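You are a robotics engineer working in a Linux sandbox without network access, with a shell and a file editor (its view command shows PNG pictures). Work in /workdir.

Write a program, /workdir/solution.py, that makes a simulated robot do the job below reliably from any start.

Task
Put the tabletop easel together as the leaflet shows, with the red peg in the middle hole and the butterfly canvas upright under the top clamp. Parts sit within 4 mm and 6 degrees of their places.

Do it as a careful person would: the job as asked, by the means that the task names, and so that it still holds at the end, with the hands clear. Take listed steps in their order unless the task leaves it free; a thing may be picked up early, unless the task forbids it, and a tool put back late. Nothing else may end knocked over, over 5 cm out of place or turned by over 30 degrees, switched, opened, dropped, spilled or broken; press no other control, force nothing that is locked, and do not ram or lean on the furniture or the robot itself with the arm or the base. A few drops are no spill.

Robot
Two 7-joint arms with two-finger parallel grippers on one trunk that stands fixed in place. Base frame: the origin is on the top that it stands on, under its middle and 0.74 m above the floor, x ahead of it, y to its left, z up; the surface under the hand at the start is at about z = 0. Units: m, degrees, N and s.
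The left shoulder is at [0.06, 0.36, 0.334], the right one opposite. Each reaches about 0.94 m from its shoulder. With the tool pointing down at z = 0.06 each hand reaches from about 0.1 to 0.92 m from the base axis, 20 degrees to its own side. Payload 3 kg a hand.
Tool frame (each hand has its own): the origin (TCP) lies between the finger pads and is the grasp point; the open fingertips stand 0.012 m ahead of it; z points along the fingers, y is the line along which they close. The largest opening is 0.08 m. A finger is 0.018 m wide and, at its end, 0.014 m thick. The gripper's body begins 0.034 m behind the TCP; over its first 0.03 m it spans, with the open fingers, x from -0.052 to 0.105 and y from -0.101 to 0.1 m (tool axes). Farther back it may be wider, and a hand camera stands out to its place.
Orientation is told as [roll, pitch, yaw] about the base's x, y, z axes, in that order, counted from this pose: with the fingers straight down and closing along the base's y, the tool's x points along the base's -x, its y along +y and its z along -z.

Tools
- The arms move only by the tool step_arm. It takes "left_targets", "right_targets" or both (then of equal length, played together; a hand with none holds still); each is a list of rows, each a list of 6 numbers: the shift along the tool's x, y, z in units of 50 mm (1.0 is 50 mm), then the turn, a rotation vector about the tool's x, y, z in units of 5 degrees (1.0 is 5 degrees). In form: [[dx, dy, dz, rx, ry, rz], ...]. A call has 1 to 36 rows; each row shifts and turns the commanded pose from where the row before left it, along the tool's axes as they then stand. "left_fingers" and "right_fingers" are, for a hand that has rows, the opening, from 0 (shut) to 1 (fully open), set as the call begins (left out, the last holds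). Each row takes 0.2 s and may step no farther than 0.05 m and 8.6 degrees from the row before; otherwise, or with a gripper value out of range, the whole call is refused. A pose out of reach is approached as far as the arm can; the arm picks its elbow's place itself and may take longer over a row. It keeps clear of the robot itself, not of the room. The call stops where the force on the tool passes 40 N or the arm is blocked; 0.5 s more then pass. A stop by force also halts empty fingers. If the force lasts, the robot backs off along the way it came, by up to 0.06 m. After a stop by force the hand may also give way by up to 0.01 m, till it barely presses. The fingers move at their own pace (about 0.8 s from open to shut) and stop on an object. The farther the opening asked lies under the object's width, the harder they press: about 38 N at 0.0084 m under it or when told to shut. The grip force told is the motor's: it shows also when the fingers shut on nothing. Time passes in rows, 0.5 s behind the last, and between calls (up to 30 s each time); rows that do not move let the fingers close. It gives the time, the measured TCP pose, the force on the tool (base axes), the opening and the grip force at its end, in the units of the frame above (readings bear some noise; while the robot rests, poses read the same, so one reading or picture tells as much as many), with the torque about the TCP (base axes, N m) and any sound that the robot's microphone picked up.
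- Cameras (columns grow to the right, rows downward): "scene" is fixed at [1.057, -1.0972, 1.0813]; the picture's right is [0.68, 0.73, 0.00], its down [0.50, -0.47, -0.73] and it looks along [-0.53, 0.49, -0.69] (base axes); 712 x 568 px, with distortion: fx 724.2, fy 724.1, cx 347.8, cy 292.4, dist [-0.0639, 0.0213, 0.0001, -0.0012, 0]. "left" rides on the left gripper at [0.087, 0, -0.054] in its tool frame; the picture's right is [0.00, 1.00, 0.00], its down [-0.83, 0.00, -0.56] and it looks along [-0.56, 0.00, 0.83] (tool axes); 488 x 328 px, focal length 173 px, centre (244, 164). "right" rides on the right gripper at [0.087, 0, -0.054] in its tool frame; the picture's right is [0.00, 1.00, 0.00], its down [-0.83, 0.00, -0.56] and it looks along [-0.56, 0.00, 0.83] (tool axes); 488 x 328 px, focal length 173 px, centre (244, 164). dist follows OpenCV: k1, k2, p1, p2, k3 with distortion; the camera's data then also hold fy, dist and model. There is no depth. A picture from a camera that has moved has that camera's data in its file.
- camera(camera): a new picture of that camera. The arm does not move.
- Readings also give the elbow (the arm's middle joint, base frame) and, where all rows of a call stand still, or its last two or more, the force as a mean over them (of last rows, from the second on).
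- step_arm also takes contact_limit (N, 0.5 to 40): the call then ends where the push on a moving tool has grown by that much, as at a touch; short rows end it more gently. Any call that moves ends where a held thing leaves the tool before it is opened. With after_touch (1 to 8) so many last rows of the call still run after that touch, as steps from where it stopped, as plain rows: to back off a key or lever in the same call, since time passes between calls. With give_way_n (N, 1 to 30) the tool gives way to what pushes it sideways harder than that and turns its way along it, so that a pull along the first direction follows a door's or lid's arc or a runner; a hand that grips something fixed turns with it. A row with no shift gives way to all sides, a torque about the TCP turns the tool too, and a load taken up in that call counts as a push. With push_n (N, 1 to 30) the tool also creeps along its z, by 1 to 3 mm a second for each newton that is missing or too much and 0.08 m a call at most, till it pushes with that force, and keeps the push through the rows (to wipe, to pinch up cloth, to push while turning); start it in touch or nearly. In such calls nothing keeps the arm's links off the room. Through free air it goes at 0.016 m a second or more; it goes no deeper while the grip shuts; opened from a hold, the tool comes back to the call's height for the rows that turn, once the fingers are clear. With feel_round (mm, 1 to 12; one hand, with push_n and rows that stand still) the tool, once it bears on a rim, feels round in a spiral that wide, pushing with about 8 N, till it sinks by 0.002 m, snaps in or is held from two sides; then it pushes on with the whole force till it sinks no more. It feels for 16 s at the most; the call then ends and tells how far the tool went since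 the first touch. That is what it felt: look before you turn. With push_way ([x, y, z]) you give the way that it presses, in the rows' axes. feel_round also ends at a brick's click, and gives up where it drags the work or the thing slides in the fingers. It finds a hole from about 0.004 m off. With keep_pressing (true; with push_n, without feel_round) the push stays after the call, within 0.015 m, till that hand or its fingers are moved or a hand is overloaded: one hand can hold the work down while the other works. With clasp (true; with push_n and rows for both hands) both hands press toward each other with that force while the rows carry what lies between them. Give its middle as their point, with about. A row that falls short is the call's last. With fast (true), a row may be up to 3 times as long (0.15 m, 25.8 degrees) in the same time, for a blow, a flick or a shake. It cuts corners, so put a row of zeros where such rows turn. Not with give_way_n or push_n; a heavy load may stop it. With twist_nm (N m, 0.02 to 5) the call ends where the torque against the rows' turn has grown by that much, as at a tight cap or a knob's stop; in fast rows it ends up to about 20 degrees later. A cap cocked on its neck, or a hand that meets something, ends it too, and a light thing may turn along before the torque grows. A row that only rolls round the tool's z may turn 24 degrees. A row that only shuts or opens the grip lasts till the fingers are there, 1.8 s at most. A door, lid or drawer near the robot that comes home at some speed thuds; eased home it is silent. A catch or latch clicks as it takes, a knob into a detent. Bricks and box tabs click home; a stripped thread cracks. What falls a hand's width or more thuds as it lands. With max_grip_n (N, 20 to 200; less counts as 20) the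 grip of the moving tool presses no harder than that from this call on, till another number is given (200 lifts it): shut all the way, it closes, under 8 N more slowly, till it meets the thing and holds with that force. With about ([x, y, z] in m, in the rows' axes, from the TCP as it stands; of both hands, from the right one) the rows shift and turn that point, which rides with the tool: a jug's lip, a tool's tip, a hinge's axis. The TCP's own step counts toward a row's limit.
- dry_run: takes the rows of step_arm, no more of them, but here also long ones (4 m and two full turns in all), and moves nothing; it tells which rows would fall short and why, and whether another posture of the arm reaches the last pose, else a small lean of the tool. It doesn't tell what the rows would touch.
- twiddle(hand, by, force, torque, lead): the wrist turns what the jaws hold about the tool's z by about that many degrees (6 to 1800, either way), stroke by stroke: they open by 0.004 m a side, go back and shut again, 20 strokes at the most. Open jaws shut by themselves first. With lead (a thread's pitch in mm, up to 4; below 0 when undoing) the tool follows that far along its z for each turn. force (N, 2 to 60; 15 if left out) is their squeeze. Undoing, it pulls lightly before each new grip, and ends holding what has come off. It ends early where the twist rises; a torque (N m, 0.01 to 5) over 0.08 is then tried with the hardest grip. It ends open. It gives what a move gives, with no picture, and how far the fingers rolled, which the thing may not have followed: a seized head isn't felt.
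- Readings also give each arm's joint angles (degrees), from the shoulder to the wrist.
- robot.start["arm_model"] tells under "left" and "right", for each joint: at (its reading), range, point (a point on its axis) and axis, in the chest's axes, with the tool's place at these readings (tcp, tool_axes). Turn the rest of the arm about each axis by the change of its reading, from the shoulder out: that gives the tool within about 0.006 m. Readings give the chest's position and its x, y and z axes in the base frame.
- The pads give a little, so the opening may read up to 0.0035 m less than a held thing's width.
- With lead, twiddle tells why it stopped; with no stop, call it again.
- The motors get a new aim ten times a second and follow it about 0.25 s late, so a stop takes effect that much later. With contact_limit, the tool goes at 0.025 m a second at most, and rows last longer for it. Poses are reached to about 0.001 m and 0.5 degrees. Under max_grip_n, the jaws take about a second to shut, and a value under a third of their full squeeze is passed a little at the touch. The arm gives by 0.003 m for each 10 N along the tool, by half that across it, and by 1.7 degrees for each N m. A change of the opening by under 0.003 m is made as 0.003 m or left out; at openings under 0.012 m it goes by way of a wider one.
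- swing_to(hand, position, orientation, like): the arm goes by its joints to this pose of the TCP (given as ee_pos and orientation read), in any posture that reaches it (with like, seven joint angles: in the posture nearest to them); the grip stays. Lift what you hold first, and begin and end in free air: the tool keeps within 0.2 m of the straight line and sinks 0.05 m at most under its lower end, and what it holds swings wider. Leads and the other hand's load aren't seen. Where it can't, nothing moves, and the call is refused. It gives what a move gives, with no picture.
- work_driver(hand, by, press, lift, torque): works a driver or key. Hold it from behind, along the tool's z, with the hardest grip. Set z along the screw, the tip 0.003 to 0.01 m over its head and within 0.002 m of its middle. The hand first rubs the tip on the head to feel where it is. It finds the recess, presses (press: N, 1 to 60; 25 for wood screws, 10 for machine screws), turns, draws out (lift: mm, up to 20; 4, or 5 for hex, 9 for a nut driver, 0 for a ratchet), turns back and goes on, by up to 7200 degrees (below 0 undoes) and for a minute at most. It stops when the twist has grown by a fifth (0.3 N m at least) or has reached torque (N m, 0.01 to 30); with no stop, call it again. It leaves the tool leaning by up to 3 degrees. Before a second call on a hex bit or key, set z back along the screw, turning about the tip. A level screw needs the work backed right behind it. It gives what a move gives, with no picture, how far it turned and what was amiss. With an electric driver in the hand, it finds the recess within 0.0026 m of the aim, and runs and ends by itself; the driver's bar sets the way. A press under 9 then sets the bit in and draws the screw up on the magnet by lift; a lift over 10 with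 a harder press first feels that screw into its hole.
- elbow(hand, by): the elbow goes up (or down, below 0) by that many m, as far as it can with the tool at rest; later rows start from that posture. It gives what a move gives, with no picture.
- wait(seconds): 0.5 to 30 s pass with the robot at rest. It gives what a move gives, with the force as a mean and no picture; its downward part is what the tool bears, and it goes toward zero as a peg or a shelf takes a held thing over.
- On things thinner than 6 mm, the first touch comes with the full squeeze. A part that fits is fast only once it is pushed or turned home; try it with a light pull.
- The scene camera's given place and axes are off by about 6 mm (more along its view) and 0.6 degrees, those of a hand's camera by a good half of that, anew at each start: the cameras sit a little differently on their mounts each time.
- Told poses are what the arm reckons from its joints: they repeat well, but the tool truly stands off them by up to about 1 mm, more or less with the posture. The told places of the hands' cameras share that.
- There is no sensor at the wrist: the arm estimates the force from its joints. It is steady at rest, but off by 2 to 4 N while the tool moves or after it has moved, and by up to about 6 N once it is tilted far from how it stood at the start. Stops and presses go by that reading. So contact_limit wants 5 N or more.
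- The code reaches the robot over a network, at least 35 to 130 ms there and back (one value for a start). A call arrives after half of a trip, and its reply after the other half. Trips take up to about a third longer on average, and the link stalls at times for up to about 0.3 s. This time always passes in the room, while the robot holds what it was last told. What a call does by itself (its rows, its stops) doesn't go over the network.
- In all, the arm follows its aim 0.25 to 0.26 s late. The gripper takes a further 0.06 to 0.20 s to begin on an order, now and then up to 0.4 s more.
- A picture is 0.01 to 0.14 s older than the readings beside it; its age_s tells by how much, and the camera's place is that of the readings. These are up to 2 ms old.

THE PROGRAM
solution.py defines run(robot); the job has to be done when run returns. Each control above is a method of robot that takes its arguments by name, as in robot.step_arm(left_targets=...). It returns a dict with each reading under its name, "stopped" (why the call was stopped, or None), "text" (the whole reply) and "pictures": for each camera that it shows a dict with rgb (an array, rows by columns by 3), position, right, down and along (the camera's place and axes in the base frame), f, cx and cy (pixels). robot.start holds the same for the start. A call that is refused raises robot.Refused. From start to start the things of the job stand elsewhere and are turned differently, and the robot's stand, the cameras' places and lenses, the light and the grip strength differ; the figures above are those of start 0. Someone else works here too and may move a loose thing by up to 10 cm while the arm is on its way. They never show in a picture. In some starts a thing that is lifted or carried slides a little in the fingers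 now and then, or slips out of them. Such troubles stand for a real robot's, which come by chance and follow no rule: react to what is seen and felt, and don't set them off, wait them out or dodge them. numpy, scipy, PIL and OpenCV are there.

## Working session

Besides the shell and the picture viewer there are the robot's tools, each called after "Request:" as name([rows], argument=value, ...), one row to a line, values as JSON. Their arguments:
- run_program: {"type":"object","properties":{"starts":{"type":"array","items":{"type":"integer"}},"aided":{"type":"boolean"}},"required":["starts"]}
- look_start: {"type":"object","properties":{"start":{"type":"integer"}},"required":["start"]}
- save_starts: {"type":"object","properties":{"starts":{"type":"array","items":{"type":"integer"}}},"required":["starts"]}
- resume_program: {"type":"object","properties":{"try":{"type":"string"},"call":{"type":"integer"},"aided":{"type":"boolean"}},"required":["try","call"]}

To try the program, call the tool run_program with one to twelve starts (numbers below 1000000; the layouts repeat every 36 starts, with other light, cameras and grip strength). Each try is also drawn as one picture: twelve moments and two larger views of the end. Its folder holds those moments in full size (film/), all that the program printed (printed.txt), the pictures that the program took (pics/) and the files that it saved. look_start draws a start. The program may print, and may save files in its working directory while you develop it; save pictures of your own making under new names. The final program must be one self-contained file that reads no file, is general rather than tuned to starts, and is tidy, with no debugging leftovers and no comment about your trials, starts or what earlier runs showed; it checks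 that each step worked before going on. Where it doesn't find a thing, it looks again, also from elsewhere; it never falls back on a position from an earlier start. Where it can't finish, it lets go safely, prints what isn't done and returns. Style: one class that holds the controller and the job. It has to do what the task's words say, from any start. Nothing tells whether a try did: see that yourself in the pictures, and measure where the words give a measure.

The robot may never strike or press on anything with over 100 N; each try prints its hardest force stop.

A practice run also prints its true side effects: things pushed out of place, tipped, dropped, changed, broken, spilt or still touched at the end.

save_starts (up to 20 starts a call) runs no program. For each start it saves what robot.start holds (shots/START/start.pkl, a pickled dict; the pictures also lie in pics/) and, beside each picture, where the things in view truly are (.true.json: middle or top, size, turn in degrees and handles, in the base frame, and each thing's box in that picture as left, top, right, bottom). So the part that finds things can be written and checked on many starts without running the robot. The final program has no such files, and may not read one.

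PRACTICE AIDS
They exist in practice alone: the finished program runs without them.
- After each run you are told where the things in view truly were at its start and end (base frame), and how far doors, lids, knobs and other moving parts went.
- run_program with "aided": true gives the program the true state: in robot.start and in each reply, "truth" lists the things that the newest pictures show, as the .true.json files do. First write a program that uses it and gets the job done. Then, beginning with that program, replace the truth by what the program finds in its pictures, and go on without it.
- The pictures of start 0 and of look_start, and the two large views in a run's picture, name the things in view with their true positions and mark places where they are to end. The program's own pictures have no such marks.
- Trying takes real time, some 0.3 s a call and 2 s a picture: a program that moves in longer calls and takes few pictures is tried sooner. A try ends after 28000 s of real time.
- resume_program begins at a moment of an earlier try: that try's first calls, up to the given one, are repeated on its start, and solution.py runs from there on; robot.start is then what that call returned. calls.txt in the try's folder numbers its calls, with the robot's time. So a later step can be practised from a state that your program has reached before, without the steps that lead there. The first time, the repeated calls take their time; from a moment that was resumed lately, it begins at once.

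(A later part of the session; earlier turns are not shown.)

```bash
cd /workdir; cat dev/job.py | sed -n 1,420p
```

```text
    # ---- Keeping track

    def find(self, name, rise=0):
        """Looks for a part from above, round the hand and then over the whole table, and takes a closer look at it."""
        def round_about(x, y, height, corners):
            return [((np.clip(x, 200 + height / 2, 480) + u * height, y + v * height, height), -200 * v, 15) for u, v in corners]

        self.jaws(80)
        views, pair, square = [], ((-0.1, 0.33), (0.1, -0.33)), ((-0.3, -0.3), (0.3, -0.3), (0.3, 0.3), (-0.3, 0.3))
        rounds = (round_about(*self.tool[:2, 3], 330, pair), OUTLOOKS[3:], OUTLOOKS[:3],
                  round_about(0, 0, 330, pair), round_about(0, -750, 330, pair))
        for index, outlooks in enumerate(rounds):
            views += self.look_round(outlooks, rise)
            # Something near the hand may only look like the part, so after repeated failures the whole table is seen first.
            if (index > 1 or self.fumbles % 3 < 2) and self.search(views, name, self.falls(name), give=12):
                x, y, z = apply(self.poses[name], MIDDLES[name])
                closer = self.look_round(round_about(x, y, 200 + z, square), rise)
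                if self.search(closer, name, self.falls(name), (x - 110, x + 110, y - 110, y + 110), 12):
                    return
                views += closer
        raise LookupError(f'the {name} is not to be found')

    def flat(self, name):
        return name == 'canvas' and abs(self.poses[name][2, 1]) > 0.8

    def see_butterfly(self):
        """Tells whether it is known which way up the butterfly is. If need be, it looks at both faces of the canvas."""
        for heading, side in itertools.product((-90, 90, 0), (-1, 1)):
            if self.butterfly_seen or self.flat('canvas'):
                break
            views = self.look_round([(apply(self.poses['canvas'], (0, 110 * side, 65)) + 180 * Z, heading, 15)])
            self.poses['canvas'] = max(self.poses['canvas'] @ TWINS['canvas'], key=lambda twin: self.marks(views, 'canvas', twin))
            self.butterfly_seen = self.marks(views, 'canvas', self.poses['canvas']) > 0.6
        return self.butterfly_seen

    def find_easel(self):
        """Looks for the foot from over the mast's height; what is built on it goes with it."""
        foot = self.poses['foot']
        self.find('foot', 130)
        self.poses.update({part: self.poses['foot'] @ inv(foot) @ self.poses[part] for part in self.built[1:]})
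        self.easel_lost = False

    def measure_load(self, view):
        """Measures how the held part sits in the fingers, where it may have slid or swung."""
        name, load = self.held, {self.held: self.tool @ self.in_hand}
        if name == 'peg':
            poses, support = self.fit([view], [(load, self.tool @ move(z=9), (0.8, 1.5, 3, 0.2, 0.5, 0.2))], (8, 5, 3, 2, 1.5))
            # The bright wood behind it eats into the dark head's far edge, so it seems deeper in the fingers than it is.
            poses[name] = move(*0.7 * self.tool[:3, 2]) @ poses[name]
        else:
            poses, support = self.fit([view], [(load, self.tool, (1, 1, 1, 0.5, 1, 0.5))], (4, 3, 2.5, 2, 1.5, 1.5))
            downs = -(self.pickup[0] @ inv(self.in_hand))[2, :3], -self.tool[2, :3]
            shifts = {(far * x, 0, far * z, 0, pitch, 0) for far in range(0, 43, 6) for x, _, z in downs for pitch in range(-42, 43, 7)}
            slid, better = self.refit([view], load, self.tool, (3, 1, 3, 1, 6, 1), shifts)
            self.probe(f'load {support:.2f} {better:.2f}')
            if better > support + min(0.02 + 0.01 * norm(untwist(inv(self.tool) @ slid[name] @ inv(self.in_hand))), 0.12):
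                poses, support = slid, better
        self.probe(f'slid {untwist(inv(self.tool) @ poses[name] @ inv(self.in_hand))} {support:.2f}')
        if support < SEEN:
            raise RuntimeError(f'the {name} has shifted in the fingers')
        self.poses.update(poses)
        self.in_hand = inv(self.tool) @ poses[name]

    def measure_easel(self, view):
        """Measures where the easel stands and how its mast leans, and tells whether it is still about there."""
        foot, slack = self.poses['foot'], (4, 4, 0.5, 0.1, 0.1, 2)
        level = move(*foot[:2, 3]) @ turn('z', bearing(foot))
        easel = {'foot': level}
        easel.update({part: level @ PLACES['mast'][1] @ SAG @ inv(self.poses['mast']) @ self.poses[part] for part in self.built[1:]})
        poses, support = self.fit([view], [(easel, level, slack)])
        if support < 0.6 or self.misses:
            shifts = [(x, y, 0, 0, 0, yaw) for x in (0, -7, 7) for y in (0, -7, 7, 14) for yaw in (0, -4, 4)]
            shifted, better = self.refit([view], easel, level, slack, shifts)
            if better > support + 0.06:
                poses, support = shifted, better
        self.easel_lost = support < SEEN + 0.07
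        if not self.easel_lost:
            self.poses.update(poses)
            if 'mast' in easel:
                upper, socket = {part: poses[part] for part in self.built[1:]}, poses['foot'] @ SOCKET @ move(z=-20)
                self.poses.update(self.fit([view], [(upper, socket, (0.1, 0.1, 0.1, 1, 1, 1))])[0])
        return not self.easel_lost

    def measure_part(self, view, name, height=0):
        """Looks for a part at or up to a height over its place: its pose, whether it is seen, and its share of the error allowed."""
        host, place = PLACES[name]
        goal = self.poses[host] @ place
        slack = {'mast': (0.3, 0.3, 0.5, 1, 1, 1), 'peg': (0.5, 3, 0.5, 1, 0.1, 1),
                 'canvas': (4, 2, 0.5, 1, 0.3, 1.5)}.get(name, (0.5, 0.5, 2, 1, 1, 1))
        sideways = range(-36, 37, 9) if name == 'canvas' else [0]
        shifts = [(x, 0, z, 0, 0, 0) for x in sideways for z in np.arange(0, max(height, 1), 4)]
        poses, support = self.refit([view], {name: goal}, goal, slack, shifts)
        off = inv(goal) @ poses[name]
        error = max(norm(apply(off, MIDDLES[name]) - MIDDLES[name]) / 4, norm(untwist(off)[3:]) / 6)
        self.probe(f'misplacement {name} {error:.2f} {support:.2f}')
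        return poses[name], support > SEEN, error

    def front_views(self):
        """Views of the whole easel from in front of it, taken one by one as they are wanted."""
        for side in (-110, 0):
            x, y, _ = self.poses['foot'][:3, :3] @ (side, -230, 0)
            yield from self.look_round([(self.poses['foot'][:3, 3] + (x, y, 330), np.degrees(np.arctan2(-y, -x)), -15)])

    # ---- The job

    def pick_up(self, name):
        """Takes a part so that it can go into its place. If it lies badly for that, things are rearranged first."""
        for _ in range(8):
            self.target = name
            for part in STEPS[len(self.built):]:
                if part not in self.poses:
                    self.find(part)
            plan = (name != 'canvas' or self.see_butterfly()) and self.plan_grasp(name, self.grips(name), self.plan_placing)
            if plan:
                return self.take(name, *plan)
            if not self.rearrange(name):
                break
        raise RuntimeError(f'the {name} lies where it cannot be gripped')

    def rearrange(self, name):
        """Sets a part down better or, if it cannot be lifted, moves a neighbour out of the way."""
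        if self.shift(name) or (self.flat(name) and (self.stand_up() or self.drag())):
            return True
        return any(self.shift(part) for part in self.hindrances(name))

    def shift(self, name):
        """Moves a part to a free spot, and tells whether there was a way to take it."""
        plan = self.plan_grasp(name, self.holds(name), self.plan_parking)
        if plan:
            self.take(name, *plan)
            self.park(name)
        return bool(plan)

    def drag(self):
        """Drags the flat canvas some way under two fingertips, and tells whether there was a way to try it."""
        plan = self.plan_dragging()
        if not plan:
            return False
        (above, start, *_, end), posture = plan
        self.jaws(70)
        self.travel(above, posture)
        self.slide(start, 4, touch=7)
        way = self.line(self.aim, self.aim @ inv(start) @ end, 1.7, 1)
        self.follow([self.aim] * 6 + way, push_n=6, push_way=(-self.aim[2, :3]).tolist())
        self.slide(move(z=HOVER) @ self.tool)
        self.find('canvas')
        return True

    def stand_up(self):
        """Takes the flat canvas between both hands and stands it on its edge, and tells whether there was a way to try it."""
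        plan = self.plan_clasping()
        if not plan:
            return False
        path, hands = plan
        try:
            for hand, (side, grip, posture) in reversed(hands.items()):
                self.use(hand)
                self.jaws(0)
                self.travel(move(z=HOVER) @ path[0] @ move(x=10 * side) @ grip, posture)
            for hand, (side, grip, _) in hands.items():
                self.use(hand)
                beside = path[0] @ move(x=10 * side) @ grip
                if self.slide(beside, 4, touch=7) and self.tool[2, 3] > beside[2, 3] + 3:
                    raise RuntimeError('the fingers met something beside the canvas')
                self.slide(path[0] @ move(x=1.5 * side) @ grip, 2)
            self.clasp(path, hands)
        finally:
            for hand, (side, *_) in hands.items():
                self.use(hand)
                self.slide(move(*12 * side * path[1][:3, 0]) @ self.aim, 4)
            self.make_way()
        self.find('canvas')
        return True

    def clasp(self, path, hands):
        """Carries the canvas along the hinge's path. Rocking the hands against each other lets it swing down upright."""
        start, lifted, over, down = path
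        steps = [(frame, 0) for frame in [start] * 9 + self.line(start, lifted, 5) + self.line(lifted, over, 8)]
        steps += [(over, min(11, (80 - k) / 3) * np.sin(k * np.pi / 8)) for k in range(80)]
        steps += [(frame, 0) for frame in self.line(over, down, 3)]
        rows = {f'{hand}_targets': self.rows([frame @ turn('x', side * angle) @ move(*-grip[:3, 3]) @ grip for frame, angle in steps])
                for hand, (side, grip, _) in hands.items()}
        span = norm(hands['left'][1][:3, 3] - hands['right'][1][:3, 3])
        for k in range(0, len(steps) - 1, 10):
            stopped = self.step(**{key: value[k:k + 10] for key, value in rows.items()}, clasp=True, push_n=4,
                                about=(inv(hands['right'][1])[:3, 3] / 1000).tolist())['stopped']
            gap = 1000 * norm(np.subtract(self.reply['left_ee_pos'], self.reply['right_ee_pos']))
            self.probe(f'clasp {gap - span:.1f} {self.reply["left_wrist_force"]} {self.reply["right_wrist_force"]}')
            if stopped or abs(gap - span) > 10:
                raise RuntimeError('the canvas was lost between the hands')

    def park(self, name):
        options = list(self.parkings(name, inv(self.in_hand), self.held_width, 40))
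        if not options:
            return self.put_back()
        _, tool, posture = next((option for option in options if self.handy(name, option[1] @ self.in_hand)), options[0])
        self.travel(move(z=25) @ tool, posture)
        self.set_down(35)
        self.find(name)

    def take(self, name, grip, slant, width, opening, posture):
        """Grips a part and lifts it, looking again on the way down in case it has been moved."""
        self.target = name
        self.jaws(opening)
        self.travel(self.backed(self.poses[name] @ grip @ slant, HOVER), posture)
        views, (part, frame, loose) = [], self.lying(name, self.poses[name], 0 if name == 'peg' else 2)
        # What shows through a part's hole may feign a tilt, so it is also fitted at the tilt that it is known to have.
        groups = [(part, frame, loose), (part, frame, np.minimum(loose, (10, 10, 1, 0.3, 0.3, 8)))]
        for distance in (25, 0, None):
            views.append(self.look())
            poses = max((self.fit(views, [group], (6, 4, 2.5, 1.5, 1.5)) for group in groups), key=lambda option: option[1])[0]
            shift = norm(apply(poses[name], MIDDLES[name]) - apply(self.poses[name], MIDDLES[name]))
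            if self.fit(views[-1:], [(poses, frame, [0.2] * 6)], (1.5,))[1] < SEEN or shift > (4 if views[1:] else 8):
                raise RuntimeError(f'the {name} is not where it was')
            self.poses.update(poses)
            if distance is not None and self.slide(self.backed(self.poses[name] @ grip @ slant, distance), 4, touch=7):
                raise RuntimeError(f'the fingers met something on their way to the {name}')
        self.pickup = self.poses[name] @ grip @ slant @ inv(grip), posture
        off = untwist(inv(self.pickup[0] @ grip) @ self.tool) * (1, 0, 1, 0, 1, 0)
        self.close_on(name, width, inv(grip @ twist(off)))
        if self.slide(move(z=20 if name == 'foot' else HOVER) @ self.aim, 10):
            raise RuntimeError(f'the {name} does not come free')

    def close_on(self, name, width, in_hand):
        self.jaws(0)
        if not -4.5 < self.opening - width < 2.5:
            raise RuntimeError(f'the fingers did not close on the {name}')
        self.held, self.held_width, self.in_hand = name, self.opening, in_hand

    def let_go(self, retreat):
        if self.held:
            self.poses[self.held], self.held = self.tool @ self.in_hand, None
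        self.jaws(self.opening + 14)
        self.slide(retreat, 10)

    def withdraw(self):
        """Opens the empty hand and draws it away from whatever it may touch."""
        self.let_go(self.backed(self.aim, np.clip(250 - self.aim[2, 3], 0, HOVER)))

    def set_down(self, depth):
        """Lowers the hand by so much or until its load bears, and lets go."""
        goal = move(z=-depth) @ self.aim
        if self.slide(goal, 2, touch=5):
            self.slide(goal, 2, touch=8)
        self.let_go(self.backed(self.aim, HOVER))

    def put_back(self):
        tool, posture = self.pickup[0] @ inv(self.in_hand), self.pickup[1]
        self.travel(move(z=HOVER) @ tool, posture)
        self.slide(move(z=20) @ tool, 4, touch=8)
        self.set_down(self.aim[2, 3] - tool[2, 3] + 1.5)

    def carry(self, pose, step, touch=None, about=(0, 0, 0)):
        """Moves the held part to a pose, and tells whether it was stopped."""
        return self.slide(pose @ inv(self.in_hand), step, touch, apply(self.in_hand, about))

    def held_point(self, frame, point=(0, 0, 0)):
        """Where a point of the held part is in a frame."""
        return apply(inv(frame) @ self.tool @ self.in_hand, point)

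    def lower(self, goal, stages, seat=3.5, cants=(0, 0, 0)):
        """Lowers the held part along its axis, each stage to a height over the goal, and tells how high it ends.

        A touch within the seat ends it. Higher up the part may only stick, so it tries again, canted by each of these angles.
        """
        for height, step in stages:
            for attempt, cant in enumerate(cants):
                if cant:
                    level, middle = self.held_point(goal)[2], move(*apply(self.in_hand, (0, 0, 9)))
                    self.in_hand = middle @ turn('y', cant) @ inv(middle) @ self.in_hand
                    self.carry(goal @ move(z=level), 1)
                stopped = self.carry(goal @ move(z=height), step, 7 if attempt else 5)
                self.probe(f'lower {height} {self.held_point(goal)} {stopped}')
                if not stopped or self.held_point(goal)[2] < seat:
                    break
            if stopped:
                break
        return self.held_point(goal)[2]

    def thread_on(self, goal, top):
        """Slides a collar over the mast's top and down, and tells whether to let it go.

        If it bears on the top, it is not pressed. If it jams, it is let go to right itself: pulling it would lift the mast.
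        """
        return (self.lower(goal, [(top - 8, 1.5)], cants=[0]) < top - 1.5
                and -7.5 < self.lower(goal, [(top - 12, 1.5), (5, 5), (-10, 1.5)], cants=(0, 0, 2.5, -5, 7.5, -10, 5)) < top - 6)

    def tip_in(self, goal, lean):
        """Sets the leaning mast's low corner into the socket, draws it into the socket's corner and rights it there."""
        corner, inset = (*lean * CORNER, 0), (6, 7.5, 4)[self.misses % 3]
        self.carry(self.leaning(goal, lean, LEAN, inset, 10), 1.5, 5)
        depth = SOCKET_DEPTH - self.held_point(goal, corner)[2] - 0.3
        self.probe(f'depth {depth:.1f}')
        # The arm gives as the corner is held back, which would lift it over the rim: so it is aimed deeper.
        self.carry(self.leaning(goal, lean, LEAN, inset - 9, depth + 2.5), 1.5)
        self.carry(self.leaning(goal, lean, 0, inset - 9, depth + 0.5), 8, about=corner)
        height = SOCKET_DEPTH - depth - 10
        return (self.lower(self.leaning(goal, lean, 0, inset - 8, SOCKET_DEPTH), [(height, 1.5)]) < height + 3
                and abs(self.lower(self.leaning(goal, lean, 0, inset - 6.5, SOCKET_DEPTH), [(8, 4), (-9, 1.5)], 6)) < 6)

    def plug_in(self, goal, far_view):
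        """Pushes the peg in. The easel gives way to a peg that misses the hole, so it has to be seen to stay put."""
        mast, slack = self.poses['mast'], (1.5, 3, 1.5, 0.1, 0.1, 0.1)
        self.poses.update(self.fit([far_view, self.look()], [({'mast': mast}, goal, slack)], (2.5, 2, 1.5, 1.5))[0])
        spiral = 0.5 * np.sqrt(self.misses) * np.exp(2.4j * self.misses)
        goal = self.poses['mast'] @ move(spiral.imag, 0, spiral.real) @ inv(mast) @ goal
        easel = {part: self.poses[part] for part in self.built}
        self.carry(goal @ move(y=-25), 4)
        for depth in (7, 22):
            self.carry(goal @ move(y=depth - 20), 1.5)
            poses, support = self.fit([self.look()], [(easel, goal, (1.5, 1.5, 1.5, 1, 1, 1))], (4, 2.5, 1.5))
            tip = self.held_point(poses['mast'] @ PLACES['peg'][1], (0, 20, 0))
            self.probe(f'tip {tip} {support:.2f}')
            if support < SEEN or tip[1] < min(depth, 20) - 3:
                return False
        return True

    def bring(self, name):
        """Carries the held part into sight of its place, and tells which of its goals it is bound for."""
        cost, index, posture = self.plan_placing(name, inv(self.in_hand), self.held_width)
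        if np.isinf(cost):
            raise RuntimeError(f'the {name} cannot reach its place as it is held')
        self.travel(self.approach(name, *self.goals(name)[index][1:], inv(self.in_hand))[0] @ inv(self.in_hand), posture)
        return index

    def stand_foot(self):
        """Stands the foot where the arm can reach all round it."""
        _, goal, _ = self.goals('foot')[self.bring('foot')]
        self.lower(goal, [(-4, 1.5)])
        self.let_go(self.aim @ move(z=-HOVER))
        poses, support = self.fit([self.look()], [({'foot': goal}, goal, (3, 3, 0.5, 0.2, 0.2, 2))])
        if support < SEEN:
            raise RuntimeError('the foot does not stand where it was put')
        self.poses.update(poses)

    def put(self, name):
        """Brings the held part to its place. It lets go only once the part is felt or seen to be home."""
        index, view = self.bring(name), self.look()
        self.measure_load(view)
        if not self.measure_easel(view):
            raise RuntimeError('the easel is not where it was')
        _, goal, lean = self.goals(name)[index]
        entry = self.approach(name, goal, lean, inv(self.in_hand))[1]
        if self.carry(entry, 10, 8):
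            raise RuntimeError(f'the {name} met something on its way')
        if name == 'mast':
            seated = self.tip_in(goal, lean)
        elif name == 'peg':
            seated = self.plug_in(goal, view)
        elif name == 'canvas':
            seated = -7.5 < self.lower(goal, [(-10, 1.5)]) < 4.5
        else:
            seated = self.thread_on(goal, MAST - PLACES[name][1][2, 3])
        if not (seated and self.release(name, goal)):
            axis = -goal[:3, 1] if name == 'peg' else goal[:3, 2]
            self.slide(move(*axis * (axis @ (entry - self.tool @ self.in_hand)[:3, 3] + 5)) @ self.aim, 4)
            raise RuntimeError(f'the {name} did not go into its place')

    def release(self, name, goal):
        """Lets go and looks whether the part sits in its place. If it sits badly, it takes hold of it again."""
        host, place = PLACES[name]
        tool, posture, width, spin = self.aim, self.joints, self.held_width, inv(self.poses[host] @ place) @ goal
        left_at = self.held_point(goal)
        self.let_go(tool @ move(z=-HOVER))
        self.poses[name] = goal @ move(z=max(left_at[2], 0))
        for view in itertools.chain([self.look()], self.front_views()):
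            self.measure_easel(view)
            pose, seen, error = self.measure_part(view, name, left_at[2])
            if seen and error < 0.7:
                self.poses[name] = pose if name in ('mast', 'canvas') else self.poses[host] @ place
                return True
        if not seen:
            raise RuntimeError(f'the {name} did not stay in its place')
        tool = move(*pose[:3, 3] - apply(goal, left_at)) @ tool
        self.travel(tool @ move(z=-HOVER), posture)
        self.slide(tool, 4, touch=7)
        self.close_on(name, width, inv(self.tool) @ pose @ spin)
        return False

    def build(self, name):
        """Does one step of the leaflet, making good whatever goes wrong on the way."""
        self.target, self.misses, self.fumbles = name, 0, 0
        for _ in range(TRIES):
            try:
                if self.held and (self.held != name or self.misses % 2 == 0):
                    self.put_back()
                if not self.held:
                    if self.fumbles:
                        self.withdraw()
                    if self.easel_lost:
                        self.find_easel()
                    self.pick_up(name)
                if name == 'foot':
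                    self.stand_foot()
                else:
                    self.put(name)
                self.built.append(name)
                return
            except RuntimeError as trouble:
                print(f'Setback: {trouble}.')
                self.probe('entry')
                if self.held:
                    self.misses += 1
                else:
                    self.fumbles += 1
                    self.poses.pop(self.target, None)
        raise RuntimeError(f'the {name} would not go into its place')

    def inspect(self):
        """Steps back and looks at the easel: the parts that are not seen to be in their places."""
        doubtful = self.built[1:]
        for view in self.front_views() if doubtful and 'foot' in self.poses else ():
            self.measure_easel(view)
            verdicts = {name: self.measure_part(view, name) for name in doubtful}
            doubtful = [name for name, (pose, seen, error) in verdicts.items()
                        if not seen or error > 1 or (name == 'canvas' and self.marks([view], name, pose) < 0.6)]
            if not doubtful:
                break
        return doubtful
```

```bash
cd /workdir; sed -n 420,470p dev/job.py; sed -n 1,330p dev/core.py
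```

```text
    def probe(self, text):
        pass

    def make_way(self):
        """Parks the left arm. Should it not get there, the right arm keeps clear of it where it stands."""
        self.use('left')
        for _ in range(3):
            with contextlib.suppress(RuntimeError):
                self.travel(*PARKED)
                break
        self.use('right')

    def prepare(self):
        self.make_way()
        if not any(self.survey(rise) for rise in (0, 40, 80)):
            raise LookupError('the board and the foot are not to be found')

    def give_up(self):
        """Puts down what the hand holds, where it came from or else straight below, and takes the hand away."""
        for way in (self.put_back, lambda: self.set_down(self.tool[2, 3])):
            with contextlib.suppress(RuntimeError):
                if self.held:
                    way()
        with contextlib.suppress(RuntimeError):
            self.withdraw()

    def run(self):
        try:
            self.prepare()
            for name in STEPS[len(self.built):]:
                self.build(name)
        except (RuntimeError, LookupError) as trouble:
            print(f'Stopped: {trouble}.')
            self.give_up()
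        missing = [*self.inspect(), *STEPS[len(self.built):]]
        print(f'Not seen to be in place: {", ".join(missing)}.' if missing else 'The easel is put together.')


def run(robot):
    Easel(robot).run()
"""Puts the tabletop easel together with the right arm, guided by its hand camera.

Lengths are in mm and angles in degrees. A pose is a 4x4 matrix, and a box is the 4x4 matrix
that maps the cube [-1, 1]^3 onto it. In a part's frame x is its width, -y its front and z up.
"""
import contextlib
import itertools

import cv2
import numpy as np
from numpy.linalg import inv, norm
from scipy.spatial.transform import Rotation


def move(x=0.0, y=0.0, z=0.0):
    pose = np.eye(4)
    pose[:3, 3] = x, y, z
    return pose


def turn(axes, degrees):
    pose = np.eye(4)
    pose[:3, :3] = Rotation.from_euler(axes, degrees, degrees=True).as_matrix()
    return pose


def twist(six):
    """The pose for a shift and a rotation vector."""
    pose = move(*six[:3])
    pose[:3, :3] = Rotation.from_rotvec(six[3:], degrees=True).as_matrix()
    return pose


def untwist(pose):
    return np.r_[pose[:3, 3], Rotation.from_matrix(pose[:3, :3]).as_rotvec(degrees=True)]


def apply(pose, points):
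    return np.asarray(points) @ pose[:3, :3].T + pose[:3, 3]


def bearing(pose):
    return np.degrees(np.arctan2(pose[1, 0], pose[0, 0]))


def pointing(point, into, ahead, tilt):
    """The tool at a point: its fingers point along into, tilted towards ahead, the side that its camera is on."""
    pose = move(*point)
    pose[:3, :3] = np.c_[ahead, np.cross(into, ahead), into]
    return pose @ turn('y', tilt)


def levelled(pose, column):
    """The pose turned about its origin so that one of its axes comes level."""
    axis, origin = pose[:3, column], move(*pose[:3, 3])
    return origin @ twist(np.r_[0, 0, 0, np.degrees(np.cross(axis, axis * (1, 1, 0)))]) @ inv(origin) @ pose


def blocks(*spans):
    """Boxes from spans (x0, x1, y0, y1, z0, z1)."""
    return np.array([move(*np.add(s[::2], s[1::2]) / 2) @ np.diag([*np.abs(np.subtract(s[1::2], s[::2])) / 2, 1])
                     for s in spans]).reshape(-1, 4, 4)


def collar(half, front, back, low, high):
    """Four boxes round the hole that takes the mast."""
    x, y = 12.4, 8.4
    return blocks((-half, -x, front, back, low, high), (x, half, front, back, low, high),
                  (-x, x, front, -y, low, high), (-x, x, y, back, low, high))


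X, Y, Z = np.eye(3)
DOWN = turn('y', 180)
LENS = np.array([87, 0, -54])
STEPS = ('foot', 'mast', 'peg', 'ledge', 'canvas', 'clamp')
SOCKET, SOCKET_DEPTH = move(0, 28.5, 66.2) @ turn('x', -12), 40
MAST, HOLES = 290, (62, 88, 114)
SHAPES = {
    'foot': np.r_[blocks((-87, -63, -95, 95, 0, 18.3), (63, 87, -95, 95, 0, 18.3), (-63, 63, -85.6, -61.3, 0, 16.5),
                         (-63, 63, -11.6, 56.4, 0, 16.5)), SOCKET @ collar(28, -20, 20, -56, 0)],
    'mast': blocks((-12, 12, -8, 8, 0, MAST - 3.5), (-9.5, 9.5, -5.5, 5.5, MAST - 3.5, MAST)),
    'peg': blocks((-6, 6, -18, 0, -6, 6), (-2.5, 2.5, 0, 20, -2.5, 2.5)),
    'ledge': np.r_[collar(24, -36, 19, 0, 18), blocks((-75, -24, -36, -3.8, 0, 18), (24, 75, -36, -3.8, 0, 18),
                                                      (-75, 75, -36, -29.6, 18, 25))],
    'canvas': blocks((-65, 65, -8.5, 8.5, 0, 130)),
    'clamp': np.r_[collar(26, -36, 19, 0, 18), blocks((-26, 26, -36, -29.6, -7, 0))],
    'board': blocks((-170, 170, -105, 105, 0, 6)),
    'leaflet': move(0, -96, 0) @ turn('x', -19.5) @ blocks((-210, 210, 0, 3, 0, 281)),
}
MIDDLES = {'foot': (0, 0, 10), 'mast': (0, 0, 145), 'peg': (0, -5, 0), 'ledge': (0, -15, 9), 'canvas': (0, 0, 65),
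           'clamp': (0, -8.5, 9), 'board': (0, 0, 3), 'leaflet': (0, -96, 0)}
# The rests, rails and cradle on the parts board.
FIXTURES = blocks((-118, -108, -2, 32, 6, 13), (108, 118, -2, 32, 6, 13), (15, 105, 62, 98, 6, 20),
                  (32, 39, -78, -37, 6, 14), (64, 71, -78, -37, 6, 14), (104, 136, -72, -59, 6, 9))
TABLE = blocks((-500, 1200, -1200, 1200, -100, 0))
# The trunk, the arms' bases, the furniture beyond the table and the wall on the left.
ROOM = blocks((-22, 22, -22, 22, 0, 1200), (-130, 75, -48, 48, 0, 110), (-90, 140, -450, -270, 0, 200),
              (-90, 140, 270, 450, 0, 200), (440, 1000, 100, 700, -700, 200), (-500, 1200, 490, 900, -700, 1500))
# Balls that stand for an arm: a place along its joints, a joint and a step aside along its axis, and the radius.
BALLS = np.array([(1, 1, -75, 65), (1, 1, 75, 65), (1.5, 1, 0, 60), (2, 3, 0, 60), (3, 3, -55, 58), (3, 3, 55, 58), (3.2, 5, 0, 65),
                  (3.4, 5, 0, 65), (3.6, 5, 0, 65), (3.8, 5, 0, 65), (4, 5, 0, 70), (3.75, 5, 70, 42), (4, 5, 75, 52)])
HAND = blocks((-20, 20, -102, 102, -50, -36), (-32, 32, -102, 102, -104, -50), (-52, -28, -16, 16, -85, -47))
WRIST = np.r_[blocks((-44, 44, -44, 44, -290, -104), (-35, 35, -95, -44, -160, -110), (28, 85, -10, 10, -100, -70)),
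              move(93, 0, -68.5) @ turn('y', -34) @ blocks((-12, 12, -14, 14, -17, 17))]
# Each part's host, and its place on the host. The mast leans back as far as its socket lets it.
SAG = move(z=20) @ turn('x', -0.9) @ move(z=-20)
PLACES = {'mast': ('foot', SOCKET @ move(z=-SOCKET_DEPTH)), 'peg': ('mast', move(0, -8, HOLES[1])),
          'ledge': ('mast', move(z=HOLES[1] + 8.5)), 'canvas': ('ledge', move(0, -17.5, 18)),
          'clamp': ('mast', move(z=HOLES[1] + 8.5 + 18 + 130))}
# How each thing lies at first, and a mix of red, green and blue in which its top stands out.
RESTS = {'foot': move(), 'board': move(), 'leaflet': move(), 'mast': move(145, 0, 21) @ turn('zy', (-90, -90)),
         'peg': move(z=14.5), 'ledge': move(z=6), 'clamp': move(z=12), 'canvas': move(z=6)}
# The ways in which a fallen part may come to rest: turns about x and y, and the height of what it lies on.
FALLS = {'foot': [(0, 0, 3)], 'mast': [(90, 0, 3), (0, 90, 3), (90, 0, 18), (0, 90, 18)], 'peg': [(0, 0, 3), (90, 0, 3)],
         'ledge': [(x, 0, 3) for x in (0, 180, 90, -90)] + [(0, 0, 18)],
         'canvas': [(x, 0, 3) for x in (0, 25, 45, 62, 74, 82, 90)] + [(90, 0, 20)],
         'clamp': [(x, 0, 3) for x in (0, 180, 90, -90)] + [(0, 90, 3), (0, -90, 3)]}
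# The turns that leave the canvas's outline as it is.
TWINS = {'canvas': [move(z=65) @ turn('yz', (a, b)) @ move(z=-65) for a in (0, 90, 180, 270) for b in (0, 180)]}
# Where a part can be held however it lies: a point, the axis along which the fingers close, and the width.
HOLDS = {'foot': [], 'mast': [((0, 0, z), axis, width) for z in (100, 145, 190) for axis, width in ((X, 24), (Y, 16))],
         'peg': [((0, -9, 0), X, 17), ((0, -9, 0), Z, 17)], 'canvas': [((x, 0, z), Y, 17) for x in (-48, 48) for z in (17, 113)],
         'ledge': [((0, 8, 9), X, 48), ((0, -8.5, 9), Y, 55)]
         + [(point, axis, width) for x in (-50, 50) for point, axis, width in (((x, -19.9, 9), Y, 32.2), ((x, -33, 12.5), Z, 25))],
         'clamp': [((0, -8.5, 9), X, 52), ((0, -8.5, 9), Y, 55), ((0, 10, 9), Z, 18)]}
# Level spots on and beside the board, in its frame.
SPOTS = (-40, -20, 6), (-255, -40, 0), (255, -10, 0), (255, 60, 0)
BERTHS = {'mast': move(0, 15) @ turn('z', 180), 'peg': move(120, -55), 'canvas': move(60, 80)}
TINTS = {'peg': [(0.6, -0.9, 0.3)], 'board': [(-1, 0, 1)], 'leaflet': [(-0.5, 0, 1)]}
WOOD = [(1, 0, -1), (0.33, 0.33, 0.33)]
TABLE_TOP, TABLE_BACK = (100, 580, -900, 180), (-150, 250, -950, -500)
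# Camera places for the survey, each with the hand's heading and pitch.
OUTLOOKS = (((420, -550, 330), -95, 15), ((350, -580, 380), -10, 20), ((400, -620, 320), 70, 15),
            ((420, -270, 320), 95, 15), ((370, -260, 380), 10, 20), ((420, -120, 330), -55, 15))
SEEDS = np.array([[a, -10, 0, 120, b, 60, c] for a in (-40, 30) for b in (-70, 0, 70) for c in (-150, -45, 60)], float)
PARKED = move(550, 170, 550) @ DOWN, np.array([22.0, 0, 0, 85, 0, 95, 22])
HOVER, HINGE, LEAN, CORNER = 60, 120, 15, np.array([12, 8])
TILTS, TRIES, SEEN = np.arange(-45, 53, 7.5), 12, 0.36


class Easel:
    """The arm's controller, its sight and the job."""

    def __init__(self, robot):
        self.robot = robot
        self.edges = {name: self.outline(name) for name in SHAPES}
        self.poses, self.built = {}, []
        self.target = self.held = self.in_hand = self.held_width = self.pickup = None
        self.misses = self.fumbles = 0
        self.easel_lost = self.butterfly_seen = False
        self.random = np.random.default_rng(0)
        self.reply = robot.start
        self.use('right')
        picture = robot.start['pictures']['right']
        camera = move(*np.multiply(picture['position'], 1000))
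        camera[:3, :3] = Rotation.from_matrix(np.c_[picture['right'], picture['down'], picture['along']]).as_matrix()
        self.mount = inv(self.tool) @ camera

    # ---- The arm's model

    def use(self, hand):
        """Makes this the arm that is moved and planned for. The other one stands still and is kept clear of."""
        self.load_arm('left' if hand == 'right' else 'right')
        self.other_arm = self.limbs(self.joints)
        self.load_arm(hand)

    def load_arm(self, hand):
        start, self.hand = self.robot.start, hand
        self.read(self.reply)
        self.aim, model = self.tool, start['arm_model'][hand]
        chest = move(*np.multiply(start['chest position'], 1000))
        chest[:3, :3] = np.transpose(start['chest axes'])
        self.zero, self.limits = np.array(model['at']), np.array(model['range'])
        self.pivots = apply(chest, np.multiply(model['point'], 1000))
        self.axes = np.array(model['axis']) @ chest[:3, :3].T
        self.axes /= norm(self.axes, axis=1, keepdims=True)
        self.flange = chest @ move(*np.multiply(model['tcp'], 1000))
        self.flange[:3, :3] = Rotation.from_matrix(chest[:3, :3] @ np.transpose(model['tool_axes'])).as_matrix()

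    def forward(self, postures):
        """Tool poses, joint places and joint axes for rows of joint angles."""
        count = len(postures)
        spins = Rotation.from_rotvec(((postures - self.zero)[..., None] * self.axes).reshape(-1, 3), degrees=True)
        spins = spins.as_matrix().reshape(count, 7, 3, 3)
        link = np.tile(np.eye(4), (count, 1, 1))
        points, axes = np.empty((2, count, 7, 3))
        for i in range(7):
            points[:, i], axes[:, i] = link[:, :3, :3] @ self.pivots[i] + link[:, :3, 3], link[:, :3, :3] @ self.axes[i]
            link[:, :3, :3] = link[:, :3, :3] @ spins[:, i]
            link[:, :3, 3] = points[:, i] - link[:, :3, :3] @ self.pivots[i]
        return link @ self.flange, points, axes

    def strain(self, postures):
        """How awkward postures are, and the slope of that."""
        low = np.maximum(35 - (postures - self.limits[:, 0]), 0)
        high = np.maximum(35 - (self.limits[:, 1] - postures), 0)
        weights = np.array([0.3, 0, 1, 0, 0.4, 0, 0]) / 90 ** 2
        return (((low ** 2 + high ** 2) / 400 + weights * postures ** 2).sum(1),
                2 * ((high - low) / 400 + weights * postures))

    def inverse(self, pose, postures, steps=40):
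        """Easy postures that reach the pose, each found from one of those given, and which of them do reach it."""
        for step in range(steps):
            tools, points, axes = self.forward(postures)
            twists = Rotation.from_matrix(pose[:3, :3] @ tools[:, :3, :3].transpose(0, 2, 1)).as_rotvec()
            error = np.c_[(pose[:3, 3] - tools[:, :3, 3]) / 250, twists]
            jacobian = np.concatenate([np.cross(axes, tools[:, None, :3, 3] - points) / 250, axes], axis=2)
            solver = jacobian @ inv(jacobian.transpose(0, 2, 1) @ jacobian + 0.005 * np.eye(6))
            ease = -np.clip(3 * self.strain(postures)[1], -0.1, 0.1) * (step < steps - 6)
            change = ease + (solver @ (error - (ease[:, None] @ jacobian)[:, 0])[..., None])[..., 0]
            change *= np.minimum(1, 0.4 / (np.abs(change).max(1, keepdims=True) + 1e-9))
            postures = np.clip(postures + np.degrees(change), self.limits[:, 0] + 4, self.limits[:, 1] - 4)
        return postures, np.abs(error).max(1) < 0.003

    # ---- Clearance

    @staticmethod
    def gaps(boxes, others):
        """For each box a lower bound of its distance from the others, by separating axes."""
        a, b = boxes.reshape(-1, 4, 4), others
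        faces = b[:, :3, :3] / norm(b[:, :3, :3], axis=1, keepdims=True)
        apart = (np.abs(np.einsum('ijk,jkl->ijl', a[:, None, :3, 3] - b[:, :3, 3], faces)) - norm(b[:, :3, :3], axis=1)
                 - np.abs(a[:, None, :3, :3].transpose(0, 1, 3, 2) @ faces).sum(2)).max(2)
        i, j = np.nonzero(apart < 30)
        u, v = a[i, :3, :3].transpose(0, 2, 1), b[j, :3, :3].transpose(0, 2, 1)
        axes = np.concatenate([u, v, np.cross(u[:, :, None], v[:, None]).reshape(-1, 9, 3) + 1e-9], axis=1)
        axes /= norm(axes, axis=2, keepdims=True)
        spread = np.abs(axes @ np.concatenate([u, v], axis=1).transpose(0, 2, 1)).sum(2)
        apart[i, j] = (np.abs(axes @ (a[i, :3, 3] - b[j, :3, 3])[..., None])[..., 0] - spread).max(1)
        return apart.min(1).reshape(boxes.shape[:-2])

    @staticmethod
    def fingers(inner, outer):
        """The room that the fingers take between two openings."""
        return blocks(*[(-x, x, side * inner / 2, side * (outer / 2 + thick), low, high) for side in (-1, 1)
                        for x, thick, low, high in ((9, 14, -8, 12), (10, 20, -22, -8), (11, 26, -36, -22))])

    def obstacles(self, *without):
        boxes = [self.other_arm, TABLE, ROOM] + [pose @ SHAPES[name] for name, pose in self.poses.items() if name not in (*without, self.held)]
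        if 'board' in self.poses:
            boxes.append(self.poses['board'] @ FIXTURES)
        return np.concatenate(boxes)

    def balls(self, postures):
        """The middles of the arm's balls, as poses. The left arm is the mirror image of the right."""
        _, points, axes = self.forward(postures)
        shares, aside = np.maximum(1 - np.abs(BALLS[:, :1] - np.arange(7)), 0), BALLS[:, 2:3] * (1 if self.hand == 'right' else -1)
        balls = np.tile(np.eye(4), (len(points), len(BALLS), 1, 1))
        balls[..., :3, 3] = shares @ points + aside * axes[:, BALLS[:, 1].astype(int)]
        return balls

    def limbs(self, posture):
        """Boxes that stand for the arm from its shoulder to its fingertips."""
        cubes = self.balls(posture[None])[0] @ blocks(*np.outer(BALLS[:, 3], (-1, 1) * 3))
        return np.r_[cubes, self.forward(posture[None])[0][0] @ np.r_[HAND, WRIST, self.fingers(0, 80)]]

    def arm_gaps(self, postures, obstacles):
        """The clearance of elbow and forearm from the obstacles and from the wall behind them."""
        balls, radii = self.balls(postures)[:, BALLS[:, 0] >= 3], BALLS[BALLS[:, 0] >= 3, 3]
        return (np.minimum(self.gaps(balls, obstacles), balls[..., 0, 3] + 215) - radii).min(1)

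    def posture(self, poses, obstacles, seeds=SEEDS):
        """The cost of following the poses in turn, and the best posture to begin in."""
        first = postures = seeds
        cost = np.zeros(len(seeds))
        for index, pose in enumerate(poses):
            before = postures
            postures, reached = self.inverse(pose, before, 20 if index else 40)
            if index:
                reached &= np.abs(postures - before).max(1) < 70
            else:
                first = postures
            cost += np.where(reached, self.strain(postures)[0], np.inf) / len(poses)
            cost += np.where(self.arm_gaps(postures, obstacles) > 5, 0, np.inf)
            if np.isinf(cost).all():
                break
        cost += 0.1 * (((first - self.joints) / 90) ** 2).sum(1)
        return cost.min(), first[cost.argmin()]

    # ---- Motion

    def read(self, reply):
        self.reply = reply
        self.tool = move(*np.multiply(reply[f'{self.hand}_ee_pos'], 1000)) @ turn('xyz', reply[f'{self.hand}_orientation']) @ DOWN
        self.joints = np.array(reply[f'{self.hand}_joint angles'])
        self.opening = reply[f'{self.hand}_grip_width'] * 1000

    def accept(self, reply, aim):
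        """Takes in the reply to a move that aimed the tool at a pose, and returns why it was stopped, if it was."""
        self.read(reply)
        self.aim = self.tool if reply['stopped'] else aim @ twist(0.3 * untwist(inv(aim) @ self.tool))
        if self.held and self.opening < self.held_width - 5:
            name, self.held = self.held, None
            self.poses.pop(name)
            raise RuntimeError(f'the {name} slipped out of the fingers')
        return reply['stopped']

    def swing(self, pose, posture):
        """Moves the arm by its joints, and tells whether it found a way."""
        angles = Rotation.from_matrix((pose @ DOWN)[:3, :3]).as_euler('xyz', degrees=True)
        try:
            reply = self.robot.swing_to(hand=self.hand, position=(pose[:3, 3] / 1000).tolist(), orientation=angles.tolist(),
                                        like=[float(angle) for angle in posture])
        except self.robot.Refused:
            return False
        if self.accept(reply, pose):
            raise RuntimeError(f'the {self.hand} arm was stopped on its way')
        return True

    @staticmethod
    def rows(poses):
        return [(untwist(inv(a) @ b) / (50, 50, 50, 5, 5, 5)).round(6).tolist() for a, b in zip(poses, poses[1:])]

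    @staticmethod
    def line(start, end, step, angle=6):
        """Poses on the straight way from one to another, the last included, at most a step and an angle apart."""
        way = untwist(inv(start) @ end)
        count = int(max(norm(way[:3]) / step, norm(way[3:]) / angle)) + 1
        return [start @ twist(way * (k + 1) / count) for k in range(count)]

    def step(self, **arguments):
        try:
            self.read(self.robot.step_arm(**arguments))
        except self.robot.Refused as refusal:
            raise RuntimeError(f'the arm refused a move: {refusal}') from refusal
        return self.reply

    def follow(self, poses, **options):
        """Steps the tool through poses, a row for each, and returns why it was stopped, if it was."""
        rows = self.rows([self.aim, *poses])
```

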